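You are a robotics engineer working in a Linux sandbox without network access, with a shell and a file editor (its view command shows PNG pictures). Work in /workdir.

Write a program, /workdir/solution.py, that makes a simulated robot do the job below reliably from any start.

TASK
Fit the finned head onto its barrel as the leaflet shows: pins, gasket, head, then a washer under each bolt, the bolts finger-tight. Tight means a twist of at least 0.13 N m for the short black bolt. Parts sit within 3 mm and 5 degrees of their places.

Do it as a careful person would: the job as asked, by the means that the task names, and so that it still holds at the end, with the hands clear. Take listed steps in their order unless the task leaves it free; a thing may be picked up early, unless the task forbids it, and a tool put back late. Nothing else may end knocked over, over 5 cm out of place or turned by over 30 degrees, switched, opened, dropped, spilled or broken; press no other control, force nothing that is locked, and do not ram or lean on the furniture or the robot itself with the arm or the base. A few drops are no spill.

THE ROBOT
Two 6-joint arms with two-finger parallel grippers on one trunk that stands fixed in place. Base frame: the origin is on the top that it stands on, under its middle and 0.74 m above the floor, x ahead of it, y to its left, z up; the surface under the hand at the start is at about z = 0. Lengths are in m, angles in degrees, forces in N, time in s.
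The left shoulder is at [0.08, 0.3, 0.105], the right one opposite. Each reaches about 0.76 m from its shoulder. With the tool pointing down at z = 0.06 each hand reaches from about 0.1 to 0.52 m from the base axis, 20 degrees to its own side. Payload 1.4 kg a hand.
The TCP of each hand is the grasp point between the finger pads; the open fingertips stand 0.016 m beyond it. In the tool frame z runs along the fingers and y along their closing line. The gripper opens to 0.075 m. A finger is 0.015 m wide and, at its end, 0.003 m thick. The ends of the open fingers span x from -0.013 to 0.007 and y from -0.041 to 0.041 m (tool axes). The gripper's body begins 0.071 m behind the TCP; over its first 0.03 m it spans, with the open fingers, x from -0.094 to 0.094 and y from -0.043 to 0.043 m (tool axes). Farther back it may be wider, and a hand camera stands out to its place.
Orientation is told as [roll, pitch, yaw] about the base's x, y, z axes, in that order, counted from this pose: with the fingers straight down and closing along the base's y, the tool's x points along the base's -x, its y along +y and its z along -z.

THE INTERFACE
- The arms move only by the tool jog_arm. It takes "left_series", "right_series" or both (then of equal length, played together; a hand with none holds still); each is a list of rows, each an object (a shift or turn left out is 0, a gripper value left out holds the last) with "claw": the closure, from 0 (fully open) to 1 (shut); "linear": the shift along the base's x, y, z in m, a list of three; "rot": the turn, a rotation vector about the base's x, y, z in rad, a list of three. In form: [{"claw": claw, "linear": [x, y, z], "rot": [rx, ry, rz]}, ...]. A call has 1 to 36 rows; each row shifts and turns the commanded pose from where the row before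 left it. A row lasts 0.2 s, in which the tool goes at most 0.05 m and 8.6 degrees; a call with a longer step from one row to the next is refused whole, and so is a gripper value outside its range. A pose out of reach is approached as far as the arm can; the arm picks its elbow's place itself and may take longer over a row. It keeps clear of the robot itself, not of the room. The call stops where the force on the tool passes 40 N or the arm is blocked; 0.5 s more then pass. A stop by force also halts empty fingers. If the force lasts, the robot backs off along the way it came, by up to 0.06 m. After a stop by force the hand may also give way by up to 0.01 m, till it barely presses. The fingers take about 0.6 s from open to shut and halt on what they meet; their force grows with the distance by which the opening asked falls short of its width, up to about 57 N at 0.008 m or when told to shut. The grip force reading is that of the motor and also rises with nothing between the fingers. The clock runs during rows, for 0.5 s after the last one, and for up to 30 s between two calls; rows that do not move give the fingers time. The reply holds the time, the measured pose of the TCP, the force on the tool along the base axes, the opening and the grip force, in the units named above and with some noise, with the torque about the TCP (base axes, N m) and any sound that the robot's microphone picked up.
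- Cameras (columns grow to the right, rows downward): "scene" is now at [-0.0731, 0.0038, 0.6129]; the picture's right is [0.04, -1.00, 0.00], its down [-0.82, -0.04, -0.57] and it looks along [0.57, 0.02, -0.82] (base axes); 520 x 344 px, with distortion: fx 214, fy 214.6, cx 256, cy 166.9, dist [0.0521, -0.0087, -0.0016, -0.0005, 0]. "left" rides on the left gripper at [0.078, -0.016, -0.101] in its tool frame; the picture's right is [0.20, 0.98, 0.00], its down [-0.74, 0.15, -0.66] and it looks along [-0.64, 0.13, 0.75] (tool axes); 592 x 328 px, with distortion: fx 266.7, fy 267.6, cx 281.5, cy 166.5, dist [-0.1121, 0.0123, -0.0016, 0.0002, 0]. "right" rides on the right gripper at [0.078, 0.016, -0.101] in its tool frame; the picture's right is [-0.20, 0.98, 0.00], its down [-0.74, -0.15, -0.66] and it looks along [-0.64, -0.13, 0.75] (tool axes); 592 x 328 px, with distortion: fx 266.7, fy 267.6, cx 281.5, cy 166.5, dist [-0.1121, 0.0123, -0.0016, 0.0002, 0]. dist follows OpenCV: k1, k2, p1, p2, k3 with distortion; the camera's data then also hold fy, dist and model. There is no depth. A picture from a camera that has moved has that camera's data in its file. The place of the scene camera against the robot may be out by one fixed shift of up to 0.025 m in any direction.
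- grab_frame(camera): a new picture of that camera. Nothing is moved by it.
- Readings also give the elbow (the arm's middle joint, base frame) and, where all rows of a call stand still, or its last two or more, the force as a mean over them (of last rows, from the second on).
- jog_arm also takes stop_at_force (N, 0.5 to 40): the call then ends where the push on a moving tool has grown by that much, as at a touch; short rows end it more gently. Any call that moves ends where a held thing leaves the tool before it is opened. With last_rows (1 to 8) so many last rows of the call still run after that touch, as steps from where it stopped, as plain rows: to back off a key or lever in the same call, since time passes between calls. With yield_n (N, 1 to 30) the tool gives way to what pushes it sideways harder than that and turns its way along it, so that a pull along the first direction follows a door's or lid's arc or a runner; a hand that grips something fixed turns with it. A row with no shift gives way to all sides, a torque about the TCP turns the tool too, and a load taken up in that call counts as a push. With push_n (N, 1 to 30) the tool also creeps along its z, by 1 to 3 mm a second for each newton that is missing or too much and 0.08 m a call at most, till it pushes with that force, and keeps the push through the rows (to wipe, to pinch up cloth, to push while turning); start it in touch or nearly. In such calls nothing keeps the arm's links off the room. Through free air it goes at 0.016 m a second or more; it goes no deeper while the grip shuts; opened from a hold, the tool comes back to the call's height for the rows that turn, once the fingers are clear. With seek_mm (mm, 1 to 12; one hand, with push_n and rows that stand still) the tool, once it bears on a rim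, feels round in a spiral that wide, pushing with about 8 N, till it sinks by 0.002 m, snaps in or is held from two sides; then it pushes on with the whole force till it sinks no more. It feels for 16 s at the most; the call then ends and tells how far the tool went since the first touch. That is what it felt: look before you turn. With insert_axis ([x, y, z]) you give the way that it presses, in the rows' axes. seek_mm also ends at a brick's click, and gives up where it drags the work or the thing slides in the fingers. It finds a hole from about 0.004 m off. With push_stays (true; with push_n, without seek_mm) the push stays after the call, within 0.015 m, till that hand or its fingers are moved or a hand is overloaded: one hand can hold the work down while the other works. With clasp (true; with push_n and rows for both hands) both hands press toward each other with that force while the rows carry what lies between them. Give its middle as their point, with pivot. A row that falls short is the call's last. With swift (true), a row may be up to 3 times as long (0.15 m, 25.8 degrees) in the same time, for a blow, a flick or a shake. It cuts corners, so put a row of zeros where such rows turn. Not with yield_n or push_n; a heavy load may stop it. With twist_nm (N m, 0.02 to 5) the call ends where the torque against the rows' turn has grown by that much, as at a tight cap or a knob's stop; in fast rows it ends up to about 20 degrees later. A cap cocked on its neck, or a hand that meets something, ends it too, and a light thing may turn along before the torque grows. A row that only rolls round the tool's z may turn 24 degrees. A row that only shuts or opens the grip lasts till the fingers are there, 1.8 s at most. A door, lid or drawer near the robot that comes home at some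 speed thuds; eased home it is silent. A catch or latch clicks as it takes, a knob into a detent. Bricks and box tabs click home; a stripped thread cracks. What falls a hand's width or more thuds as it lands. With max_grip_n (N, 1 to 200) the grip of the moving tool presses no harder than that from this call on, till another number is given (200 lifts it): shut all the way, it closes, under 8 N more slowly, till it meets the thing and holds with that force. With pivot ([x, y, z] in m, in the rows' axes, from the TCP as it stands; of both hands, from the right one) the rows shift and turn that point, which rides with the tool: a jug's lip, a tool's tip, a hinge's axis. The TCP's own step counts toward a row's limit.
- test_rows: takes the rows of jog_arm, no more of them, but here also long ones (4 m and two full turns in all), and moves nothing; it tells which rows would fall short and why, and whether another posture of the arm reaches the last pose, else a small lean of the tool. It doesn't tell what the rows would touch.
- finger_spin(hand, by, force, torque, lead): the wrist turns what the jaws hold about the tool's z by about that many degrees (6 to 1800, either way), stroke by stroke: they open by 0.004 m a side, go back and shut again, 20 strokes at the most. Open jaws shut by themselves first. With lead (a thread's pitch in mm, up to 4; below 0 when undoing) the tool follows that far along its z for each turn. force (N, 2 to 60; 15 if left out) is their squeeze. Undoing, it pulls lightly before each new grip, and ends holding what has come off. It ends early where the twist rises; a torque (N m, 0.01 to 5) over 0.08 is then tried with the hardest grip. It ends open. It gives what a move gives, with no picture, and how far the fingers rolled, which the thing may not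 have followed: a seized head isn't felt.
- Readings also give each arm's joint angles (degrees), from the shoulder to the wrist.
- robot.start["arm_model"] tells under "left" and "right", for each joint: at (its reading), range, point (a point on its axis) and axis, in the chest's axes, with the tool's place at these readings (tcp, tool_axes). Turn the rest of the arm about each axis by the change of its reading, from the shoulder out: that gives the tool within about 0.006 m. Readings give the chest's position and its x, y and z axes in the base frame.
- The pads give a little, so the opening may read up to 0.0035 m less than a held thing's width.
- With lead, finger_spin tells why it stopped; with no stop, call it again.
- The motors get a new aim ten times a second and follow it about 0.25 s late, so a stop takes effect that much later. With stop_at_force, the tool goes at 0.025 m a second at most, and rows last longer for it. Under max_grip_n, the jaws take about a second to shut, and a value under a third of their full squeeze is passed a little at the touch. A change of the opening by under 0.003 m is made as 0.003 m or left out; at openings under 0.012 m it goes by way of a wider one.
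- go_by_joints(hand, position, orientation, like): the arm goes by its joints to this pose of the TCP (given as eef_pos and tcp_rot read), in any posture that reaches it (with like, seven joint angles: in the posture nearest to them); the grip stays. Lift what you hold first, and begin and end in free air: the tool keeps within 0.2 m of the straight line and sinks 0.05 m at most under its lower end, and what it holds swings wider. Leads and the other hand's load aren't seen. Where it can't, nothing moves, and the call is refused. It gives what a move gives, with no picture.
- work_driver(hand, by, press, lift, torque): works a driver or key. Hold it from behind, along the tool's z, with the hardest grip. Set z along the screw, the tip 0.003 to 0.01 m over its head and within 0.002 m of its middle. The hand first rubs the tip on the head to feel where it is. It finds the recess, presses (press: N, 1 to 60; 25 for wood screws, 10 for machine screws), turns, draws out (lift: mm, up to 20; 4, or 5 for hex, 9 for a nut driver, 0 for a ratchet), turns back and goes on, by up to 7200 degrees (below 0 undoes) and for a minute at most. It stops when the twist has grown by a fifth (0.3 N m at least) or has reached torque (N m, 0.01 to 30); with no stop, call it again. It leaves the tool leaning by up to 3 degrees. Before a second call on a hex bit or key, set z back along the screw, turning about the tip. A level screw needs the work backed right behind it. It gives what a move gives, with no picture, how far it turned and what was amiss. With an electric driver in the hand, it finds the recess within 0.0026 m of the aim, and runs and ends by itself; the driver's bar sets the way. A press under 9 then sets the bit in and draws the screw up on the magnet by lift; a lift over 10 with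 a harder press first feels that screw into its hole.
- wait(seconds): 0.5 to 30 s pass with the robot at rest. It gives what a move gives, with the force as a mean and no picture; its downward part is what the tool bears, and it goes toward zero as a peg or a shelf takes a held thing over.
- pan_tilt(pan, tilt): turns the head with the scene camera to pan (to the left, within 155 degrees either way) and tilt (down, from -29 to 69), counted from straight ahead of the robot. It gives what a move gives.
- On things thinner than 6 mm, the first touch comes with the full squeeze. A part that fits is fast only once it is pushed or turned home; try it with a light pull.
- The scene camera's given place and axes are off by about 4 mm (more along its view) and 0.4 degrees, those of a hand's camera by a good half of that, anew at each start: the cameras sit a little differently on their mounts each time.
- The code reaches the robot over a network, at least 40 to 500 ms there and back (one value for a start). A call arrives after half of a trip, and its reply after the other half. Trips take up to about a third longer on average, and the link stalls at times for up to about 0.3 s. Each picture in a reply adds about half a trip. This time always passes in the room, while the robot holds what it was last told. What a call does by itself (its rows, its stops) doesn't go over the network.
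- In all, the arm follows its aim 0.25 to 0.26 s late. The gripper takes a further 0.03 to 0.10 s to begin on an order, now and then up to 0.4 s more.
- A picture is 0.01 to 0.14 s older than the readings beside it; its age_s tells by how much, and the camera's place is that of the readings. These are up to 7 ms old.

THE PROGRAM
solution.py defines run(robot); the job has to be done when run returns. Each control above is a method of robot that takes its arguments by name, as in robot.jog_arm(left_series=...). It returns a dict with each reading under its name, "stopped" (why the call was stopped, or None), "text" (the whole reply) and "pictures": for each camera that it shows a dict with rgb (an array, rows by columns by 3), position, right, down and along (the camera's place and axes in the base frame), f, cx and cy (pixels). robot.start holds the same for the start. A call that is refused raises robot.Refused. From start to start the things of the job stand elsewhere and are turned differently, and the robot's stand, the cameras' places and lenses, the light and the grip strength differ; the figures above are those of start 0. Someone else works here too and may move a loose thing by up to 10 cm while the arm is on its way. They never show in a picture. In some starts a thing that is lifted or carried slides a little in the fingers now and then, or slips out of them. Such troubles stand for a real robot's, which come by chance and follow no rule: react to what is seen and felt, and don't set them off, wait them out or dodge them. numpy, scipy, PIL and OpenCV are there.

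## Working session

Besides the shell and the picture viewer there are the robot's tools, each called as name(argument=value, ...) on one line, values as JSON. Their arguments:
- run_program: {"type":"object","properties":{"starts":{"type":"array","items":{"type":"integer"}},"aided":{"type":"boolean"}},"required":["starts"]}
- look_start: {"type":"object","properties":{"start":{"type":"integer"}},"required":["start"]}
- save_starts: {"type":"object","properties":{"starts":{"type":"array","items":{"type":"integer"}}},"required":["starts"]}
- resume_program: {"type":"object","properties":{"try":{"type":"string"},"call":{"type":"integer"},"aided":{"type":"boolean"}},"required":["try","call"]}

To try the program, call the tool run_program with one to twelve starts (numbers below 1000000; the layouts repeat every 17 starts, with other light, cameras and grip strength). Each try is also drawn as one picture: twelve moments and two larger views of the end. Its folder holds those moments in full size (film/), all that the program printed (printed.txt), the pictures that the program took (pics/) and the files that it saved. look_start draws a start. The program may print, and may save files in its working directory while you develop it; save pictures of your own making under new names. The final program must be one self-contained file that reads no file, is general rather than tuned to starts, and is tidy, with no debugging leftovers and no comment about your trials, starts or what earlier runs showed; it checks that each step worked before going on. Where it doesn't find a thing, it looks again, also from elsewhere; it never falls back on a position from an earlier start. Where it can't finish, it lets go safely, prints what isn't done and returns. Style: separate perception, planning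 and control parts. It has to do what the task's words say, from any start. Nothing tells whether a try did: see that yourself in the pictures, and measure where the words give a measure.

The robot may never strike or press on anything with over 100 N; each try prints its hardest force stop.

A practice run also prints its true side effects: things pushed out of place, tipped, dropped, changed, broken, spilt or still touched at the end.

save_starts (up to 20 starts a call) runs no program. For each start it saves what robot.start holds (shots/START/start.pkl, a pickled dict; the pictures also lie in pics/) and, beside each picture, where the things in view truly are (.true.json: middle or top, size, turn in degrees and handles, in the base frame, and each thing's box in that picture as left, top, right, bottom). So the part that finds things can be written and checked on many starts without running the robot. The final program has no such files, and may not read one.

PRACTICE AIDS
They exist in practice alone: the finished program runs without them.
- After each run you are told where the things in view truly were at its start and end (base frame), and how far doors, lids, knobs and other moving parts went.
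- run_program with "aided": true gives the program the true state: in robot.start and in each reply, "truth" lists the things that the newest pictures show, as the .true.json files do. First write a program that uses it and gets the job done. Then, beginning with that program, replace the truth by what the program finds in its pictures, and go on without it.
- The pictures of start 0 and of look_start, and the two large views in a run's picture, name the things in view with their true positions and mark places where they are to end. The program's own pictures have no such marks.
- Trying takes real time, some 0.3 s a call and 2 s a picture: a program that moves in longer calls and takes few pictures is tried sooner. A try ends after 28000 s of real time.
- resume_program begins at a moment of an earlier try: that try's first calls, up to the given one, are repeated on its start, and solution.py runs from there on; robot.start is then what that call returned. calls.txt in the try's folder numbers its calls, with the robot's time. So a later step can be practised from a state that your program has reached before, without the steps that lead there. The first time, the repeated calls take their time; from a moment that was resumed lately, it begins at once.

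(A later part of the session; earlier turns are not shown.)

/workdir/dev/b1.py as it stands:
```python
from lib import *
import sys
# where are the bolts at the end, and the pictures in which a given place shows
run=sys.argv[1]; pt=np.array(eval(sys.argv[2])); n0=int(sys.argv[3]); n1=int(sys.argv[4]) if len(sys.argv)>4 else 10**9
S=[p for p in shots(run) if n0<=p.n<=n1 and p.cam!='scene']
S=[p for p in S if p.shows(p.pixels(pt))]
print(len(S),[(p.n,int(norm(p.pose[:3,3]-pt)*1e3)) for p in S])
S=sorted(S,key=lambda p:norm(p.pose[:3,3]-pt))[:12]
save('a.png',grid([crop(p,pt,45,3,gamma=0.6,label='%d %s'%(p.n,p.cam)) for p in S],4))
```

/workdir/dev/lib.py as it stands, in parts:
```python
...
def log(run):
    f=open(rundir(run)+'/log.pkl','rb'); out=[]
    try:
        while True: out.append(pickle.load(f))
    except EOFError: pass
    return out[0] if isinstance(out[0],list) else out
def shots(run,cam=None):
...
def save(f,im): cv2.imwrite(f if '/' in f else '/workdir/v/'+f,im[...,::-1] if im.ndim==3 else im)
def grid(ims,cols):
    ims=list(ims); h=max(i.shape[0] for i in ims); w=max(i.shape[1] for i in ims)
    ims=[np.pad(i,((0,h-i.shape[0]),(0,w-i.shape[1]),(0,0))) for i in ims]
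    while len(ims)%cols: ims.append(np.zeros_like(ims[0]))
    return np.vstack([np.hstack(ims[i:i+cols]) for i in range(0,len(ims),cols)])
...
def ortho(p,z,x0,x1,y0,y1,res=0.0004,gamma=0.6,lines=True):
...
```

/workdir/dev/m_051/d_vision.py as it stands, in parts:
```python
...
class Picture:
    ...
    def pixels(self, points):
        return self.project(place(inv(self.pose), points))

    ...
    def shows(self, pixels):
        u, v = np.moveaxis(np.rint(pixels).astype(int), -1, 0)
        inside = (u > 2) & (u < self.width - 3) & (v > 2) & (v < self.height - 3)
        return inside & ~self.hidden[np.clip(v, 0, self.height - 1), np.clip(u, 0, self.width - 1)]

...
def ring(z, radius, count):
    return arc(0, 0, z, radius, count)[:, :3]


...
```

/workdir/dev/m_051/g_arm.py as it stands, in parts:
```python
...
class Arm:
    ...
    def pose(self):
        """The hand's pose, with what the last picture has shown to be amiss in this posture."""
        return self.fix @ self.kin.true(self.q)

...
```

View /workdir/v/a.png

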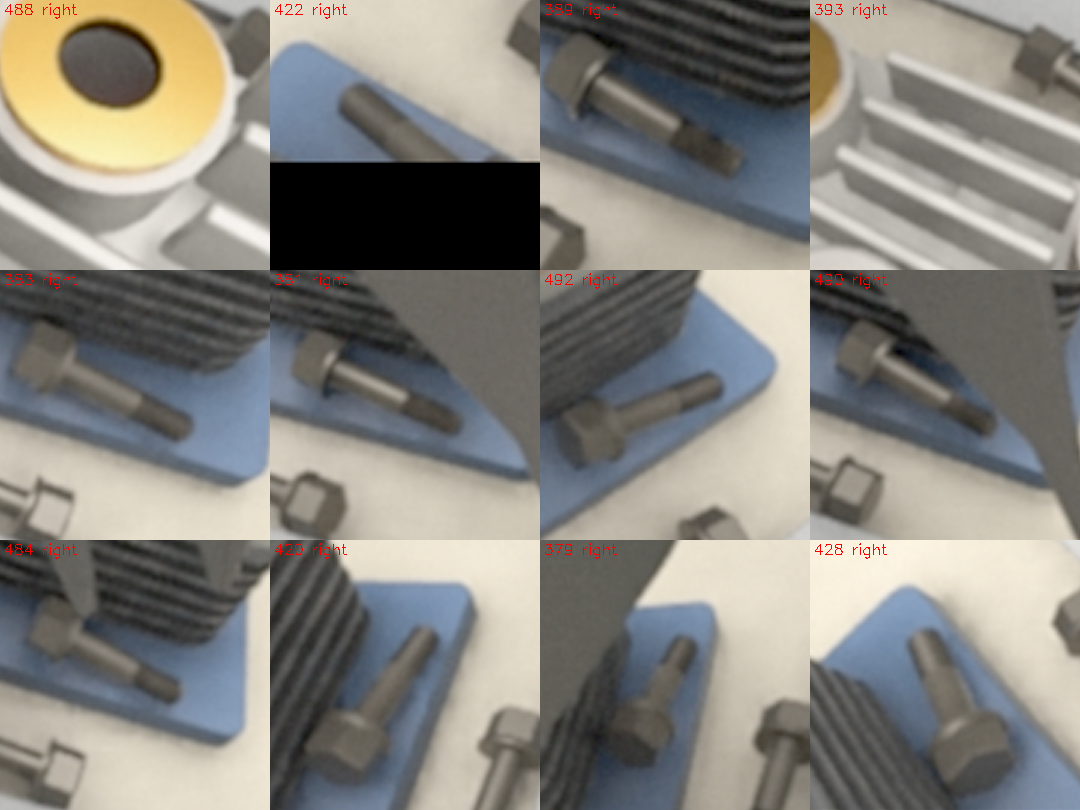

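```bash
cd /workdir/dev; sed -n '/^BODIES/,/^def /p' m/b_parts.py | head -60; sed -n '/^class Thing/,$p' m/b_parts.py
```

```text
BODIES = {
    "barrel": [(0, 0, -0.09, 0, 0.058, 0.054), (0, 0, -0.09, -0.076, 0.085, 0.072)],
    "gasket": [(0, 0, -0.002, 0, 0.056, 0.052), (0, -0.063, -0.002, 0, 0.014, 0.011)],
    "head": [(0, 0, 0, BOSS_HEIGHT, 0.056, 0.052), (0, 0, 0, 0.0522, 0.014), (0, 0, 0, 0.0555, 0.0093)],
    "gasket board": [(0, 0, 0, 0.008, 0.105, 0.105), (0.07, -0.0025, 0.008, 0.0182, 0.014, 0.045),
                     (-0.0045, 0.01, 0.008, 0.022, 0.005, 0.06), (-0.0665, 0.01, 0.008, 0.022, 0.005, 0.06)],
    "bolt board": [(0, 0, 0, 0.008, 0.135, 0.105), (0, 0.075, 0.008, 0.038, 0.1, 0.014),
                   (0.0555, -0.021, 0.008, 0.016, 0.004, 0.06), (0.1055, -0.021, 0.008, 0.016, 0.004, 0.06)],
    "pin": [(0, 0, 0, PIN_LENGTH, 0.005)],
    "washer": [(0, 0, 0, WASHER_THICKNESS, 0.0115)],
    "bolt": [(0, 0, 0.0012, SHANK_LENGTH, 0.00473), (0, 0, SHANK_LENGTH, FLANGE_TOP, 0.01035),
             (0, 0, FLANGE_TOP, BOLT_LENGTH, 0.0088)]}


def plate_outline(bolt_hole, pin_hole, bore, shade):
class Thing:
    """Something on the table, with the parts that are fitted to it, whose poses count from its own."""

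    def __init__(self, name, pose):
        self.name, self.pose, self.fitted = name, pose, []
        self.first_pose, self.leeway = pose, np.array([0.03, 0.03, 0.0003, 0.2])
        self.front_evidence, self.trust = 0.0, 1.0

    @property
    def middle(self):
        return place(self.pose, Z * BODIES[self.name][-1][3] / 2)

    def blocks(self, base=np.eye(4)):
        pose = base @ self.pose
        if self.name == "leaflet":
            rise = LEAFLET_TOP - LEAFLET_FOOT
            page = shift(0, *(LEAFLET_FOOT + rise / 2)[1:]) @ twist(np.r_[0, 0, 0, aligning(Z, rise)])
            return [Block(pose @ page @ shift(0, 0.04, -0.006), (LEAFLET_TOP[0] + 0.003, 0.043, norm(rise) / 2 + 0.009))]
        return ([Block.on(pose, *body) for body in BODIES[self.name]]
                + [block for part in self.fitted for block in part.blocks(pose)])

    def outline(self, eye):
        """The edges of the thing, or of the uppermost plate on it, that the small parts on it leave to be seen."""
        plates = [Thing(self.name, np.eye(4))] + [part for part in self.fitted if part.name in ("gasket", "head")]
        top = plates[-1]
        outline = carried(top.pose, SHAPES[top.name](place(inv(top.pose), eye)))
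        return unhidden(outline, eye, [(*part.pose[:2, 3], low + part.pose[2, 3] - 0.001, high + part.pose[2, 3], radius)
                                       for part in self.fitted if part not in plates
                                       for _, _, low, high, radius in BODIES[part.name]])


class Bench:
    """All that is known to be on the table."""

    def __init__(self):
        self.things, self.disproved = [], []

    def __getitem__(self, name):
        return self.all(name)[0]

    def all(self, *names):
        return [thing for thing in self.things if thing.name in names]

    def known(self, name):
        """The parts of a kind whose places are known, be they loose or fitted."""
        barrel = self["barrel"]
        return self.all(name) + [Thing(name, barrel.pose @ part.pose) for part in barrel.fitted if part.name == name]

    @contextlib.contextmanager
    def supposing(self, thing):
        """For a while, counts on a thing that may be there."""
        self.things.append(thing)
        try:
            yield
        finally:
            self.things.remove(thing)

    def is_over_stack(self, point):
        return np.all(np.abs(place(inv(self["barrel"].pose), point)[:2]) < (0.065, 0.06))

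    def blocks(self, but=()):
        return [block for thing in self.things if thing not in but for block in thing.blocks()]

    def shape(self, thing):
        """A thing's shape without the edges that other things hide."""
        pose, others = thing.pose, self.blocks([thing])
        others = [block for block in others if block.distance(pose[:3, 3]) < 0.25]

        def outline(eye):
            edges = thing.outline(eye)
            shown = in_sight(place(pose, eye), place(pose, edges[:, :3]), others)
            return edges[shown] if shown.sum() > 8 else edges
        return outline

    def register(self, picture, things, leeway):
        """The correction of a picture's pose by which it shows things where they are known to be, or None."""
        eye = picture.pose[:3, 3]
        edges = np.vstack([carried(t.pose, self.shape(t)(place(inv(t.pose), eye))) for t in things])
        edges = edges[picture.shows(picture.pixels(edges[:, :3])) & (norm(edges[:, :3] - eye, axis=1) < eye[2] + 0.3)]
        if len(edges) < 30:
            return None
        middle = shift(*edges[:, :3].mean(0))
        edges = carried(inv(middle), edges)
        fit = track([picture], middle, lambda eye: edges, leeway, (5, 4, 3, 2, 2))
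        if fit.score < 0.75:
            slid = search(picture, [middle], lambda eye: edges, 16)[0]
            slid = middle @ shift(*place(inv(middle), slid[:3, 3]))
            fit = max(fit, track([picture], slid, lambda eye: edges, 2 * leeway, (5, 4, 3, 2, 2), middle),
                      key=lambda f: f.score)
        (fit.score < 0.66 or norm((middle - fit.pose)[:3, 3]) > 0.003) and say('   register', len(things), len(edges), 'score %.2f' % fit.score, untwist(inv(middle) @ fit.pose) / U6)  # DEV
        return middle @ inv(fit.pose) if fit.score > 0.55 else None
```

```bash
cd /workdir/dev; for s in 146 148 140; do echo "=== $s"; awk '/INJECT drop/{n++} n>='$([ $s = 140 ] && echo 2 || echo 3) ../runs/052_start$s/out.txt | grep -E "INJECT drop|PLAN|candidate|trying|confirm|GAVE|hidden|gripped|at grip" | cut -c1-170 | head -26; done
```

```text
=== 146
[426 903s c116] INJECT drop bolt share 0.59
trying again, because the arm INJECTED: the held thing left the tool
[446 960s c123]    candidate bolt 0.93 [324.51 -77.8   15.54] L {vs true [ 0.7 -0.1 -0.6] tilt 83}
[446 960s c123]    candidate bolt 0.74 [ 426.18 -115.41   10.  ] L {vs true [ 0.4 -0.8 -1.2] tilt 93}
[450 973s c131] PLAN bolt left cost 2.0  at [324.51 -77.8   15.54] tilt -30 -> 52
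[453 988s c132]    confirm 0.88 [-0.82  0.78 -0.22] {vs true [-0.1  0.5 -1.2] tilt 83}
[455 991s c132]    confirm 1.01 [ 0.11 -0.13 -0.07] {vs true [ 0.   0.4 -1.4] tilt 83}
[461 1001s c132]    at grip [ 0.07  0.11  0.94  0.18  0.19 -0.37] F [-0.4  1.3  0.1]
[462 1003s c132]    gripped 0.0184
[486 1049s c143] PLAN bolt right cost 2.7 detour at [ 387.39 -317.02   11.68] tilt -7 -> 8
[489 1063s c143]    confirm 0.87 [-0.82 -1.31  0.06] {vs true [-0.  -2.4 -1.6] tilt 98}
[491 1066s c143]    confirm 0.97 [ 0.41 -0.25 -0.23] {vs true [ 0.3 -2.7 -2.2] tilt 98}
[494 1071s c143]    at grip [ 0.4  -0.71 -0.3  -0.12  0.07  0.53] F [-0.3  0.5 -0.5]
[495 1073s c143]    gripped 0.0184
[505 1098s c146] PLAN bolt right cost 0.9  at [ 303.75 -146.66   16.06] tilt -38 -> 44
[508 1109s c147]    confirm 0.90 [-0.35 -1.89 -0.13] {vs true [-0.  -0.4 -0.2] tilt 83}
[510 1112s c147]    confirm 1.04 [ 0.03 -0.1   0.16] {vs true [ 0.  -0.5 -0.2] tilt 83}
[512 1116s c147]    at grip [-0.31  0.01  0.7   0.42  0.49 -0.16] F [-0.5  1.8 -0.2]
[513 1118s c147]    gripped 0.0184
[535 1182s c170] PLAN bolt right cost 7.9 detour at [ 425.92 -115.4    10.83] tilt -8 -> -19
[537 1196s c171]    confirm 0.79 [ 0.44 -0.4   0.14] {vs true [ 0.5 -1.2  0. ] tilt 93}
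[539 1199s c171]    confirm 0.87 [ 0.08 -0.2   0.07] {vs true [ 0.6 -1.4 -0. ] tilt 93}
[545 1209s c171]    at grip [ 1.5   1.66  2.24 -0.03 -0.41 -0.57] F [-0.7 -1.3  2.1]
[546 1211s c171]    gripped 0.0
trying again, because the fingers didn't close on the bolt as planned
[559 1242s c174]    candidate bolt 0.78 [ 428.27 -114.66    7.94] L {vs true [-0.6 -0.  -0.2] tilt 83}
=== 148
[503 1225s c146] INJECT drop bolt share 0.70
trying again, because the arm INJECTED: the held thing left the tool
[522 1280s c154]    candidate bolt 0.66 [ 489.79 -110.92    8.02] L {vs true [-0.6 -1.3  0.1] tilt 83}
[530 1308s c158]    candidate bolt 0.72 [ 490.35 -110.94    8.82] L {vs true [-0.  -1.3  0.9] tilt 83}
[530 1308s c158]    candidate bolt 0.67 [482.3  -77.38   8.59] L {vs true [-0.1 -0.7  0.7] tilt 83}
[547 1357s c164]    candidate bolt 0.80 [ 490.97 -111.82    8.3 ] L {vs true [ 0.6 -2.2  0.4] tilt 83}
[547 1357s c164]    candidate bolt 0.70 [482.78 -77.99   7.84] L {vs true [ 0.4 -1.3 -0.1] tilt 83}
[582 1467s c177]    candidate bolt 0.82 [482.4  -76.79   7.83] L {vs true [ 0.  -0.1 -0.1] tilt 83}
[582 1467s c177]    candidate bolt 0.77 [ 490.94 -110.88    7.83] L {vs true [ 0.5 -1.2 -0.1] tilt 83}
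[627 1609s c194]    candidate bolt 0.78 [483.51 -77.83   7.42] L {vs true [ 1.1 -1.2 -0.5] tilt 83}
[627 1609s c194]    candidate bolt 0.67 [ 490.28 -110.6     7.99] L {vs true [-0.1 -1.   0.1] tilt 83}
[627 1609s c194]    candidate bolt 0.63 [ 453.5  -165.42   37.32]  {vs true [-36.9 -55.8  29.4] tilt 83}
[631 1627s c200] PLAN bolt right cost 1.1  at [ 453.5  -165.42   37.32] tilt 35 -> 35
[633 1636s c200]    confirm 0.44 [-0.96  0.14  0.03] {vs true [-37.9 -55.6  29.4] tilt 83}
[635 1639s c201]    confirm 0.51 [-0.04  0.03  0.61] {vs true [-38.  -55.5  30. ] tilt 83}
[638 1646s c201]    at grip [ 0.24  0.07 -0.87 -0.26  0.11 -0.07] F [-0.6 -0.7 -0.7]
[639 1648s c201]    gripped 0.0
trying again, because the fingers didn't close on the bolt as planned
[654 1696s c209]    candidate bolt 0.68 [483.   -76.54   7.9 ] L {vs true [ 0.6  0.1 -0. ] tilt 83}
[654 1696s c209]    candidate bolt 0.65 [ 490.09 -110.      8.75] L {vs true [-0.3 -0.4  0.8] tilt 83}
[678 1768s c218]    candidate bolt 0.85 [ 492.16 -112.27    6.64] L {vs true [ 1.8 -2.6 -1.3] tilt 83}
[678 1768s c218]    candidate bolt 0.85 [482.86 -77.74   7.94] L {vs true [ 0.5 -1.1  0. ] tilt 83}
[695 1825s c226]    candidate bolt 0.67 [482.26 -77.09   8.68] L {vs true [-0.1 -0.4  0.8] tilt 83}
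[713 1881s c232]    candidate bolt 0.72 [ 489.87 -110.83    8.95] L {vs true [-0.5 -1.2  1. ] tilt 83}
[713 1881s c232]    candidate bolt 0.66 [482.15 -76.73   8.08] L {vs true [-0.2 -0.1  0.2] tilt 83}
[766 2048s c251]    candidate bolt 0.67 [ 489.17 -111.95    9.67] L {vs true [-1.2 -2.3  1.8] tilt 83}
=== 140
[169 408s c82] INJECT drop pin share 0.75
trying again, because the arm INJECTED: the held thing left the tool
[188 455s c89]    candidate pin 0.78 [173.68   8.57   5.19] L {vs true [ 0.4 -1.1  0.1] tilt 90}
[188 455s c89]    candidate pin 0.62 [319.73 116.73   4.94] L {vs true [-8.6  2.1 -0.1] tilt 90}
[196 475s c91]    candidate pin 0.73 [173.53   8.84   5.85] L {vs true [ 0.2 -0.8  0.8] tilt 90}
[196 475s c91]    candidate pin 0.63 [325.99 108.37   4.91] L {vs true [-2.3 -6.3 -0.1] tilt 90}
[204 492s c93]    candidate pin 0.86 [328.64 115.11   4.71] L {vs true [ 0.3  0.4 -0.3] tilt 90}
[204 492s c93]    candidate pin 0.69 [154.23  21.39   2.94] L {vs true [-19.1  11.7  -2.1] tilt 90}
[204 492s c93]    candidate pin 0.60 [174.4    5.35   5.06] L {vs true [ 1.1 -4.3  0. ] tilt 90}
[212 512s c95]    candidate pin 0.62 [327.05 112.12   3.62] L {vs true [-1.3 -2.5 -1.4] tilt 90}
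[220 531s c98]    candidate pin 0.75 [329.37 116.81   4.98] L {vs true [ 1.   2.1 -0.1] tilt 90}
[220 531s c98]    candidate pin 0.70 [153.85  23.78   4.84] L {vs true [-19.5  14.1  -0.2] tilt 90}
[238 579s c103]    candidate pin 0.74 [327.9  113.75   5.48] L {vs true [-0.4 -0.9  0.4] tilt 90}
[292 716s c118]    candidate pin 0.86 [328.83 115.52   4.77] L 
[292 716s c118]    candidate pin 0.81 [173.69   8.6    5.32] L 
[300 733s c121]    candidate pin 0.85 [329.   115.38   4.33] L {vs true [155.7 105.7  -0.7] tilt 90}
[300 733s c121]    candidate pin 0.73 [172.85   7.49   5.2 ] L {vs true [-0.5 -2.2  0.2] tilt 90}
[308 757s c123]    candidate pin 0.64 [173.     8.1    4.93] L {vs true [-0.3 -1.6 -0.1] tilt 90}
[308 757s c123]    candidate pin 0.62 [151.51  25.95   5.15] L {vs true [-21.8  16.3   0.1] tilt 90}
[316 773s c125]    candidate pin 0.71 [327.32 114.54   6.57] L {vs true [-1.  -0.1  1.5] tilt 90}
[324 799s c128]    candidate pin 0.84 [328.22 114.85   4.87] L {vs true [-0.1  0.2 -0.2] tilt 90}
[324 799s c128]    candidate pin 0.66 [154.54  24.43   4.8 ] L {vs true [-18.8  14.8  -0.2] tilt 90}
[342 849s c132]    candidate pin 0.70 [320.17 114.46   4.52] L {vs true [-8.1 -0.2 -0.5] tilt 90}
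[387 961s c145]    candidate pin 0.61 [ 286.54 -383.05    4.93] L 
[387 961s c145]    candidate pin 0.60 [ 374.3  -321.17   15.33] L 
[387 961s c145] GAVE UP a pin is nowhere to be found
```

```bash
cd /workdir/dev; cat > b2.py <<'E'
from lib import *
import sys
for run in sys.argv[1:]:
    print(run); last={}
    for name,k,r,x in log(run):
        for o in r.get('truth') or []:
            if 'bolt' in o['name'] and 'board' not in o['name'] and 'centre' in o:
                key=tuple(np.round(np.array(o['centre'])*1e3).astype(int)); last.setdefault(key,[x['n'],x['n']])[1]=x['n']
            if 'barrel' in o['name'] and 'yaw' in o: B=o
    print(' barrel',B['centre'],B['yaw'])
    print(' ',[(tuple(map(int,k)),v) for k,v in last.items() if v[1]-v[0]>25 and v[1]>320])
E
python3 b2.py 052_start148 052_start146 052_start145 052_start147; awk '/INJECT drop/{n++} n>=1' ../runs/052_start148/out.txt | grep -E "INJECT drop|PLAN|trying|GAVE|hidden|=====" | cut -c1-170 | head -26
```

```text
052_start148
[357 816s c87] INJECT drop bolt share 0.79
trying again, because the arm INJECTED: the held thing left the tool
[377 887s c98] PLAN bolt right cost 1.2  at [ 272.46 -420.95    8.22] tilt -23 -> 60
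[408 961s c101] ===== 9 bolt 1
[408 961s c105] PLAN bolt right cost 1.6  at [ 360.7  -384.46   12.52] tilt -35 -> 60
[444 1039s c108] ===== 10 bolt 2
[444 1039s c118] PLAN bolt right cost 3.3 detour at [ 421.65 -199.39   16.1 ] tilt -19 -> -19
[454 1071s c118] INJECT drop bolt share 0.83
trying again, because the arm INJECTED: the held thing left the tool
[474 1135s c140] PLAN bolt right cost 3.0 detour at [ 350.87 -217.8    16.52] tilt -8 -> -7
[488 1186s c144] PLAN bolt right cost 1.1  at [ 336.97 -212.72   16.17] tilt -30 -> 52
[503 1225s c146] INJECT drop bolt share 0.70
trying again, because the arm INJECTED: the held thing left the tool
[631 1627s c200] PLAN bolt right cost 1.1  at [ 453.5  -165.42   37.32] tilt 35 -> 35
trying again, because the fingers didn't close on the bolt as planned
[841 2277s c283] PLAN bolt right cost 1.8  at [ 283.77 -574.95    8.75] tilt -22 -> 60
trying again, because a bolt isn't where it was
trying again, because too many callsTraceback (most recent call last):
  File "/workdir/dev/b2.py", line 8, in <module>
    key=tuple(np.round(np.array(o['centre'])*1e3).astype(int)); last.setdefault(key,[x['n'],x['n']])[1]=x['n']
                                                                                                        ~^^^^^
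KeyError: 'n'
```

```bash
cd /workdir/dev; sed -i 's/in log(run):/in log(run)[1:]:/' b2.py; python3 b2.py 052_start148 052_start146 052_start145 052_start147
```

```text
052_start148
 barrel [0.358, 0.036, 0.045] -83.0
  [((410, -200, 16), [1, 451]), ((447, -458, 8), [1, 353]), ((351, -385, 12), [58, 416]), ((263, -421, 8), [92, 383]), ((469, -90, 8), [357, 502]), ((397, 3, 118), [401, 1002]), ((387, 78, 118), [440, 1002]), ((340, -219, 16), [454, 480]), ((471, -78, 8), [503, 1002]), ((479, -111, 8), [504, 1002])]
052_start146
 barrel [0.308, 0.069, 0.045] -90.0
  [((387, -320, 13), [1, 392]), ((390, -159, 37), [1, 323]), ((280, -347, 8), [1, 391]), ((325, -416, 8), [100, 357]), ((342, 31, 118), [341, 826]), ((427, -118, 11), [362, 540]), ((388, -320, 13), [393, 425]), ((329, -175, 16), [393, 422]), ((388, -319, 13), [426, 495]), ((325, -81, 16), [426, 462]), ((342, 107, 118), [479, 826]), ((274, 107, 118), [532, 826]), ((430, -118, 8), [546, 826])]
052_start145
 barrel [0.289, 0.075, 0.045] 112.0
  [((343, -116, 37), [1, 345]), ((340, -340, 8), [1, 764]), ((343, -216, 37), [1, 376]), ((325, -410, 8), [94, 410]), ((164, 9, 8), [350, 380]), ((69, 32, 8), [381, 764]), ((152, -106, 8), [382, 764]), ((379, -66, 8), [414, 764])]
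052_start147
 barrel [0.293, 0.021, 0.045] 158.0
  [((393, -166, 37), [1, 322]), ((395, -348, 16), [59, 642]), ((330, -414, 8), [85, 413]), ((408, -413, 8), [106, 378]), ((376, -121, 16), [326, 381]), ((373, -122, 16), [382, 642]), ((330, -105, 13), [382, 642]), ((38, -47, 8), [419, 642])]
```

```bash
cd /workdir/dev; rm -f ../v/a.png; sed -i 's/crop(p,pt,45,3,/crop(p,pt,int(sys.argv[5]) if len(sys.argv)>5 else 45,135\/(int(sys.argv[5]) if len(sys.argv)>5 else 45),/' b1.py; python3 b1.py 052_start146 "[0.43,-0.118,0.008]" 536 600 90; grep -n "^MAST\|^TABLE\|^PARKED\|^ARMS_APART" m/*; sed -n '/^class Room/,/^def view_of/p' m/f_plan.py | head -120
```

```text
21 [(537, 190), (539, 153), (553, 307), (555, 288), (559, 274), (562, 397), (564, 435), (567, 306), (569, 267), (571, 260), (575, 284), (577, 321), (579, 263), (583, 319), (585, 351), (587, 292), (589, 398), (592, 397), (594, 434), (597, 267), (599, 285)]
m/f_plan.py:22:TABLE = Block.on(np.eye(4), 0.3, 0, -0.2, 0, 1.5, 1.5)
m/f_plan.py:23:MAST = Block.rod(np.zeros(3), np.array([-0.05, 0, 0.65]), 0.05)
m/f_plan.py:24:PARKED = np.array([-25, -5, 75, 80, 90, 0.0])
m/f_plan.py:26:ARMS_APART = 0.038     # the robot itself stops arms that come too near each other
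class Room:
    """Tells how much room an arm has among obstacles, and finds it ways between them."""
    AMPLE = 0.07

    def __init__(self, kin, blocks, width, load=None):
        self.kin, self.blocks, self.load = kin, list(blocks), load
        self.fingers = np.vstack(both_fingers(FINGER_SKIN, width))
        self.body = np.vstack([BODY_SKIN, place(kin.nominal_mount, CAMERA_SKIN)])
        self.inverses, self.halves = np.array([b.inverse for b in self.blocks]), np.array([b.half for b in self.blocks])
        self.margins = np.array([b.margin for b in self.blocks])

    def gaps(self, points, ample=AMPLE):
        """The least distance of these points from each obstacle."""
        middle = points.mean(0)
        beyond = np.abs(self.inverses[:, :3] @ np.r_[middle, 1]) - self.halves
        near = norm(np.maximum(beyond, 0), axis=1) < norm(points - middle, axis=1).max() + ample + self.margins
        return np.array([min(b.distance(points).min() - b.margin, ample) if n else ample for b, n in zip(self.blocks, near)])

    def all_gaps(self, q, ample=AMPLE):
        """The room of fingers, hand, limbs and load at each obstacle, and of the hand at its own arm."""
        frames = self.kin.true_links(q)
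        joints = np.array([f[:3, 3] for f in frames])
        limbs = np.vstack([np.linspace(joints[2], joints[3], 7), joints[4:5]])
        fingers = place(frames[-1], self.fingers)
        body = np.vstack([place(frames[-1], self.body), place(frames[4], WRIST_SKIN)])
        own = [Block.rod(self.kin.base, self.kin.base + 0.1 * Z, 0.06), Block.rod(joints[1], joints[2], 0.045)]
        outreach = place(inv(frames[1]), joints[4])[0] - 0.02     # the wrist keeps off the first joint's axis
        gaps = [self.gaps(fingers, ample), self.gaps(body, ample), self.gaps(limbs, ample + 0.05) - 0.05,
                [min(b.distance(np.vstack([body, fingers[::20]])).min() + 0.01, ample) for b in own], [min(outreach, ample)]]
        if self.load is not None:
            gaps.append(self.gaps(place(frames[-1], self.load), ample))
        return np.concatenate(gaps)

    def round_all(self, q, ample=AMPLE):
        return self.all_gaps(q, ample).min()

    def strain(self, pose, lift):
        """How tight and awkward it is for the hand to come down to a pose; infinite where it can't."""
        fingers = np.minimum(*[self.gaps(place(shift(0, 0, up) @ pose, self.fingers), 0.005) for up in (0, 0.008)])
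        if fingers.min() < -0.0012:
            return np.inf
        q, above = self.kin.solve(pose, 4, 1), self.kin.solve(shift(0, 0, lift) @ pose, 3, 1)
        if q is None or above is None:
            return np.inf
        rest = self.all_gaps(q, 0.02)[len(self.blocks):]
        if rest.min() < 0.004:
            return np.inf
        limits = np.clip(1 - np.minimum(q - LOWER, UPPER - q) / 15, 0, 1)
        awkward = np.array([max(0, q[0] - 60) / 40, min(0, q[1]) / 40, (q[4] - 90) / 82, q[5] / 200])
        return (2 * ((1 - fingers / 0.005) ** 3).sum() + 2 * ((1 - np.minimum(rest, 0.02) / 0.02) ** 2).sum()
                + limits @ limits + awkward @ awkward)

    def passes(self, way, wanted):
        """Whether a way keeps the wanted room, save where one of its ends is tighter."""
        ends = [(self.kin.true(q)[:3, 3], self.all_gaps(q, wanted + 0.003) - 0.002) for q in (way[0], way[-1])]
        for a, b in zip(way, way[1:]):
            count = int(np.abs(b - a).max() / 2.0) + 2
            for share in sorted(np.linspace(0, 1, count), key=lambda s: abs(s - 0.5)):
                q = a + (b - a) * share
                point = self.kin.true(q)[:3, 3]
                least = np.min([gaps + 0.2 * norm(point - end) for end, gaps in ends], 0)
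                if (self.all_gaps(q, wanted + 0.003) < np.minimum(least, wanted)).any():
                    return False
        return True

    def plain_ways(self, start, goal):
        for up, down in sorted(itertools.product((0, 6, 14, 25, 40), repeat=2), key=sum):
            yield [self.lifted(start, up), self.lifted(goal, down)]
        for lift in (0, 10):
            yield [self.lifted(start, lift), np.r_[start[0], PARKED[1:]], np.r_[goal[0], PARKED[1:]], self.lifted(goal, lift)]

    def roundabout_ways(self, start, goal):
        for _ in range(150):
            blend = RANDOM.dirichlet((1, 1, 1), 6)
            via = np.clip((blend * np.c_[start, goal, PARKED]).sum(1) + RANDOM.normal(0, 8, 6), LOWER + 5, UPPER - 5)
            if self.round_all(via) > 0.02:
                yield [self.lifted(start, RANDOM.choice((0, 8))), via, self.lifted(goal, RANDOM.choice((0, 8)))]

    def route(self, start, goal, wanted=0.025, thorough=False):
        """Joint waypoints from start to goal, lifting the arm or going round where the direct way is tight."""
        kinds = [(self.plain_ways, wanted), (self.plain_ways, 0.55 * wanted)]
        kinds += [(self.roundabout_ways, 0.55 * wanted), (self.plain_ways, 0.005), (self.roundabout_ways, 0.005)] * thorough
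        for ways, room in kinds:
            for middle in ways(start, goal):
                way = [start, *middle, goal]
                if self.passes(way, room):
                    return [b for a, b in zip(way, way[1:]) if np.abs(b - a).max() > 0] or [goal]
        raise NoRoom("no free way for the arm")

    @staticmethod
    def lifted(q, angle):
        return np.clip(q - angle * np.array([0, 0.75, 0.25, 0, 0, 0]), np.minimum(LOWER + 3, q), np.maximum(UPPER - 3, q))


# ---------------------------------------------------------------- planning: where to look from

def azimuth(kin, point):
    return np.arctan2(point[1] - kin.base[1], point[0] - kin.base[0]) / DEG


def viewpoints(kin, targets, distances, tilts, count=250, swing=90):
    """Joints, and the camera's pose at them, for many looks at one of the targets."""
    for _ in range(count):
        point = targets[RANDOM.integers(len(targets))]
        pose = (turn(2, azimuth(kin, point) + RANDOM.uniform(-swing, swing)) @ turn(0, RANDOM.uniform(-25, 25))
                @ tool_pose((0, 0, 0), 0, RANDOM.uniform(*tilts)))
        sight = place(pose @ kin.mount @ turn(0, RANDOM.uniform(2, 22)), Z * RANDOM.uniform(*distances))
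        q = kin.solve(shift(*(point - sight)) @ pose, 4, 1)
        if q is not None:
            yield q, kin.true(q) @ kin.mount


class Coverage:
    """Counts from how many directions the spots of an area have been seen well."""
    WORTH = np.array([1, 0.8, 0.45, 0.1])

    def __init__(self, spots, weights, blocks):
        self.spots, self.weights, self.blocks = spots, weights, blocks
        self.count, self.rays = np.zeros(len(spots)), []
```

View /workdir/v/a.png

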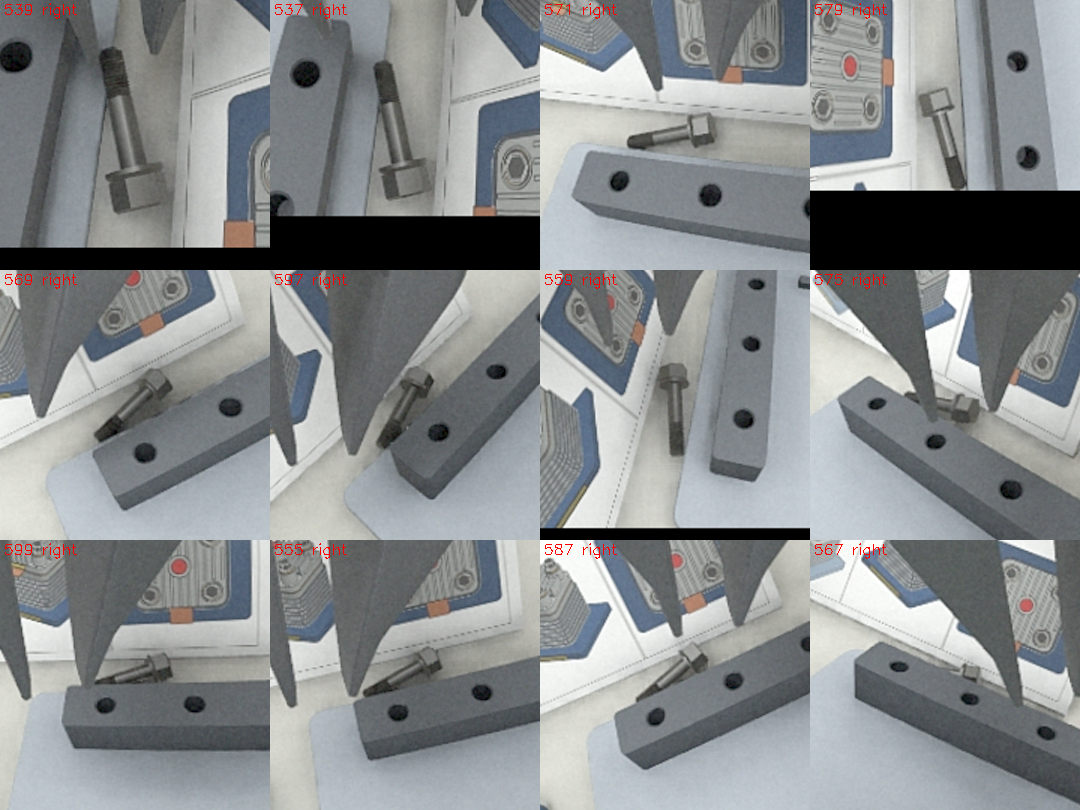

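```bash
cd /workdir/dev; cat p5.py; sed -n '/^class Block/,/^class Thing/p' m/b_parts.py; sed -n '/^class Coverage/,$p' m/f_plan.py; sed -n 1,48p m/f_plan.py
```

```text
__name__='x'; exec(open('p4.py').read())
rng=np.random.default_rng(1)
for s in (6,3,14):
  j=mk(s); j.bench.things=[t for t in j.bench.things if t.name not in ('gasket','head','pin','washer')]; j.bench['barrel'].fitted=[Thing('head',SEATS['head'][0])]
  flat=[b for t in j.bench.all('gasket board','bolt board') for b in t.blocks()]; solids=j.bench.blocks()
  for name in ('bolt','washer','pin'):
    P=[GripPlanner(a,name,j.seat(name,0),j.obstacles(a,[],PARKED)) for a in j.arms]; bad=[]; n=0
    while n<40:
        c=j.bench[('barrel','bolt board','gasket board')[rng.integers(3)]].pose[:3,3]; spot=np.r_[c[:2]+rng.uniform(-.13,.13,2),0]
        low=[b for b in flat if b.corners()[:,2].max()<.01]
        pose=standing(low,spot[None])[0] if name=='washer' else lying(name,low,spot[None],rng.uniform(0,360,1))[0]
        pts=np.vstack([place(b.pose,np.vstack([ring(z,b.half[0]*.9,10) for z in np.linspace(-b.half[2],b.half[2],6)*.9])) for b in Thing(name,pose).blocks()])
        if min(b.distance(pts).min() for b in solids)<-.0003: continue
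        n+=1
        if not any(p.taking(g,pose)[0]<20 for g in DETOUR_GRIPS[name] for p in P):
            d=[(b.distance(pts).min(),t.name,i) for t in j.bench.things for i,b in enumerate(t.blocks()) if b.corners()[:,2].max()>.01]; d=min(d)
            bad.append('(%.0f,%.0f r%.0f) %s%d %.0f'%(*spot[:2]*1e3,min(norm(spot-a.kin.base) for a in j.arms)*1e3,d[1],d[2],d[0]*1e3))
    print(s,name,len(bad),'/',n,' | '.join(bad),flush=True)
class Block:
    """A solid: a box, or a cylinder about its z axis. An arm has to keep a margin from it."""
    margin = 0.0

    def __init__(self, pose, half, is_round=False):
        self.pose, self.inverse, self.half, self.is_round = pose, inv(pose), np.array(half, float), is_round

    @classmethod
    def on(cls, base, x, y, low, high, half_x, half_y=None):
        return cls(base @ shift(x, y, (low + high) / 2), (half_x, half_y or half_x, (high - low) / 2), half_y is None)

    @classmethod
    def rod(cls, a, b, radius):
        pose = twist(np.r_[(a + b) / 2, aligning(Z + 1e-9 * X, b - a)])
        return cls(pose, (radius, radius, norm(b - a) / 2 + 0.8 * radius), True)

    def corners(self):
        return place(self.pose, box_corners(*[(-h, h) for h in self.half]))

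    def distance(self, points):
        local = np.abs(place(self.inverse, points))
        if self.is_round:
            local[..., 0], local[..., 1] = np.hypot(local[..., 0], local[..., 1]), 0
        beyond = local - self.half
        return norm(np.maximum(beyond, 0), axis=-1) + np.minimum(beyond.max(-1), 0)

    def hides(self, eye, points):
        half = np.maximum(self.half - 0.0008, 0.0004)
        start = place(self.inverse, points)
        ray = place(self.inverse, eye) - start + 1e-12
        a, b = (-half - start) / ray, (half - start) / ray
        return np.maximum(np.minimum(a, b).max(-1), 0) < np.minimum(np.maximum(a, b).min(-1), 1)


def in_sight(eye, points, blocks):
    return ~np.any([np.zeros(np.shape(points)[:-1], bool)] + [block.hides(eye, points) for block in blocks], 0)


def view_of(lens, camera, points, blocks):
    """Which points a camera like that of a picture would show from a pose."""
    return lens.shows(lens.project(place(inv(camera), points))) & in_sight(camera[:3, 3], points, blocks)


class Thing:
class Coverage:
    """Counts from how many directions the spots of an area have been seen well."""
    WORTH = np.array([1, 0.8, 0.45, 0.1])

    def __init__(self, spots, weights, blocks):
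        self.spots, self.weights, self.blocks = spots, weights, blocks
        self.count, self.rays = np.zeros(len(spots)), []

    def news(self, lens, camera):
        rays = camera[:3, 3] - self.spots
        good = view_of(lens, camera, self.spots, self.blocks) & (unit(rays)[:, 2] > 0.5)
        fresh = np.min([np.ones(len(rays))] + [norm(unit(rays) - old, axis=1) / 0.45 for old in self.rays], 0)
        return good * fresh * np.clip((0.46 - norm(rays, axis=1)) / 0.16, 0, 1), np.where(good[:, None], unit(rays), 9)

    def gain(self, lens, camera):
        worth = np.interp(self.count, range(len(self.WORTH)), self.WORTH)
        return (self.news(lens, camera)[0] * worth) @ self.weights / self.weights.sum()

    def add(self, picture):
        news, rays = self.news(picture, picture.pose)
        self.count += news
        self.rays.append(rays)


# ---------------------------------------------------------------- planning: room to move

def skin(corners, spacing):
    """Points all over the surface of a convex body."""
    points = []
    for a, b, c in corners[ConvexHull(corners).simplices]:
        n = int(np.ceil(max(norm(a - b), norm(b - c), norm(c - a)) / spacing))
        points += [a + (b - a) * i / n + (c - a) * j / n for i in range(n + 1) for j in range(n + 1 - i)]
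    points = np.array(points)
    _, first = np.unique(np.rint(points / (0.8 * spacing)), axis=0, return_index=True)
    return np.vstack([corners, points[first]])


FINGER_SKIN = np.vstack([skin(FINGER_HULLS[0], 0.004), skin(FINGER_HULLS[1], 0.009)])
BODY_SKIN = np.vstack([skin(box_corners((-0.094, 0.008), (-0.043, 0.043), (-0.071, -0.101)), 0.018),
                       skin(box_corners((-0.078, -0.01), (-0.034, 0.034), (-0.101, -0.2)), 0.025),
                       skin(box_corners((0, 0.075), (-0.025, 0.025), (-0.115, -0.135)), 0.025)])
WRIST_SKIN = place(turn(1, 90), np.vstack([ring(z, 0.03, 14) for z in (0.04, 0.055, 0.07, 0.085)] + [ring(0.085, 0.015, 6)]))
CAMERA_SKIN = skin(box_corners((-0.022, 0.022), (-0.022, 0.022), (-0.025, 0.002)), 0.012)
TABLE = Block.on(np.eye(4), 0.3, 0, -0.2, 0, 1.5, 1.5)
MAST = Block.rod(np.zeros(3), np.array([-0.05, 0, 0.65]), 0.05)
PARKED = np.array([-25, -5, 75, 80, 90, 0.0])
RANDOM = np.random.default_rng(0)
ARMS_APART = 0.038     # the robot itself stops arms that come too near each other


def arm_blocks(kin, q, width, margin=0.0):
    """An arm from its foot to its hand, as obstacles."""
    frames = kin.true_links(q)
    joints, hand = [f[:3, 3] for f in frames], frames[-1]
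    blocks = [Block.rod(kin.base, kin.base + 0.1 * Z, 0.06), Block.rod(joints[1], joints[2], 0.045),
              Block.rod(joints[2], joints[3], 0.055), Block.rod(joints[3], joints[4], 0.045),
              Block.on(hand, 0.008, 0, -0.2, -0.075, 0.105, 0.055),
              Block.on(hand, -0.035, 0, -0.075, -0.035, 0.043, max(width / 2 + 0.026, 0.055)),
              Block.on(hand, -0.02, 0, -0.035, -0.012, 0.027, width / 2 + 0.017),
              Block.on(hand, -0.01, 0, -0.012, 0.003, 0.017, width / 2 + 0.007),
              Block.on(hand, -0.003, 0, 0.003, 0.015, 0.01, width / 2 + 0.004),
              Block.rod(joints[4], place(frames[4], 0.06 * X), 0.03)]
    for block in blocks:
        block.margin = margin
    return blocks


class Room:
    """Tells how much room an arm has among obstacles, and finds it ways between them."""
    AMPLE = 0.07
```

```bash
cd /workdir/runs; ls 052_start145 052_start145/film | head -40; cd ../dev; rm -f ../v/a.png; python3 - <<'E'
import cv2,glob,numpy as np
fs=[sorted(glob.glob('/workdir/runs/052_start%d/film/*'%s))[-1] for s in (145,147)]
print(fs); ims=[cv2.imread(f) for f in fs]; print(ims[0].shape)
cv2.imwrite('/workdir/v/a.png',np.vstack(ims))
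E
```

```text
052_start145:
calls.txt
ck_s0.pkl
ck_s1.pkl
ck_s2.pkl
ck_s3.pkl
ck_s4.pkl
ck_s5.pkl
ck_s6.pkl
ck_s7.pkl
ck_s8.pkl
film
film.png
log.pkl
out.txt
pics
printed.txt
solution.py

052_start145/film:
00_0s.png
01_55s.png
02_98s.png
03_162s.png
04_287s.png
05_457s.png
06_635s.png
07_879s.png
08_1095s.png
09_1355s.png
10_1592s.png
11_1906s.png
['/workdir/runs/052_start145/film/11_1906s.png', '/workdir/runs/052_start147/film/11_1613s.png']
(400, 640, 3)
```

View /workdir/v/a.png

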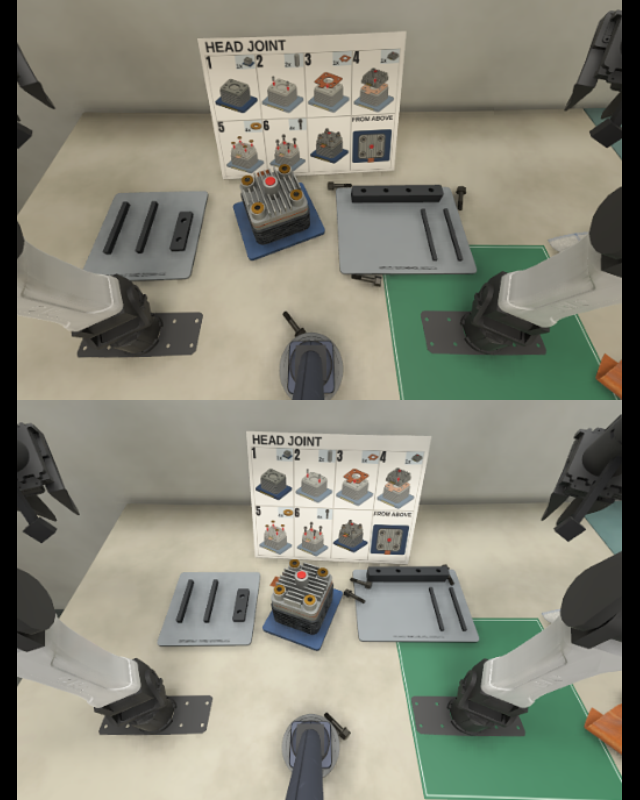

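```bash
cd /workdir/dev; rm -f ../v/a.png; cat > b3.py <<'E'
from lib import *
ims=[]
for run in ('052_start145','052_start147'):
    S=[p for p in shots(run) if p.cam!='scene' and p.n>420]
    pts=ring(0,0.05,8)+(0.01,0,0)
    S=sorted(S,key=lambda p:-(p.shows(p.pixels(pts)).mean()-norm(p.pose[:3,3])))[:3]
    for p in S:
        print(p.n,p.pose[:3,3],p.shows(p.pixels(pts)).mean())
        ims.append(ortho(p,0,-0.09,0.13,-0.11,0.11,res=0.0006))
save('a.png',grid(ims,3))
E
python3 b3.py
```

```text
666 [0.2  0.03 0.24] 1.0
447 [0.24 0.12 0.23] 1.0
549 [0.29 0.06 0.23] 0.875
561 [0.23 0.04 0.23] 1.0
446 [ 0.12 -0.23  0.22] 1.0
548 [ 0.16 -0.24  0.22] 1.0
```

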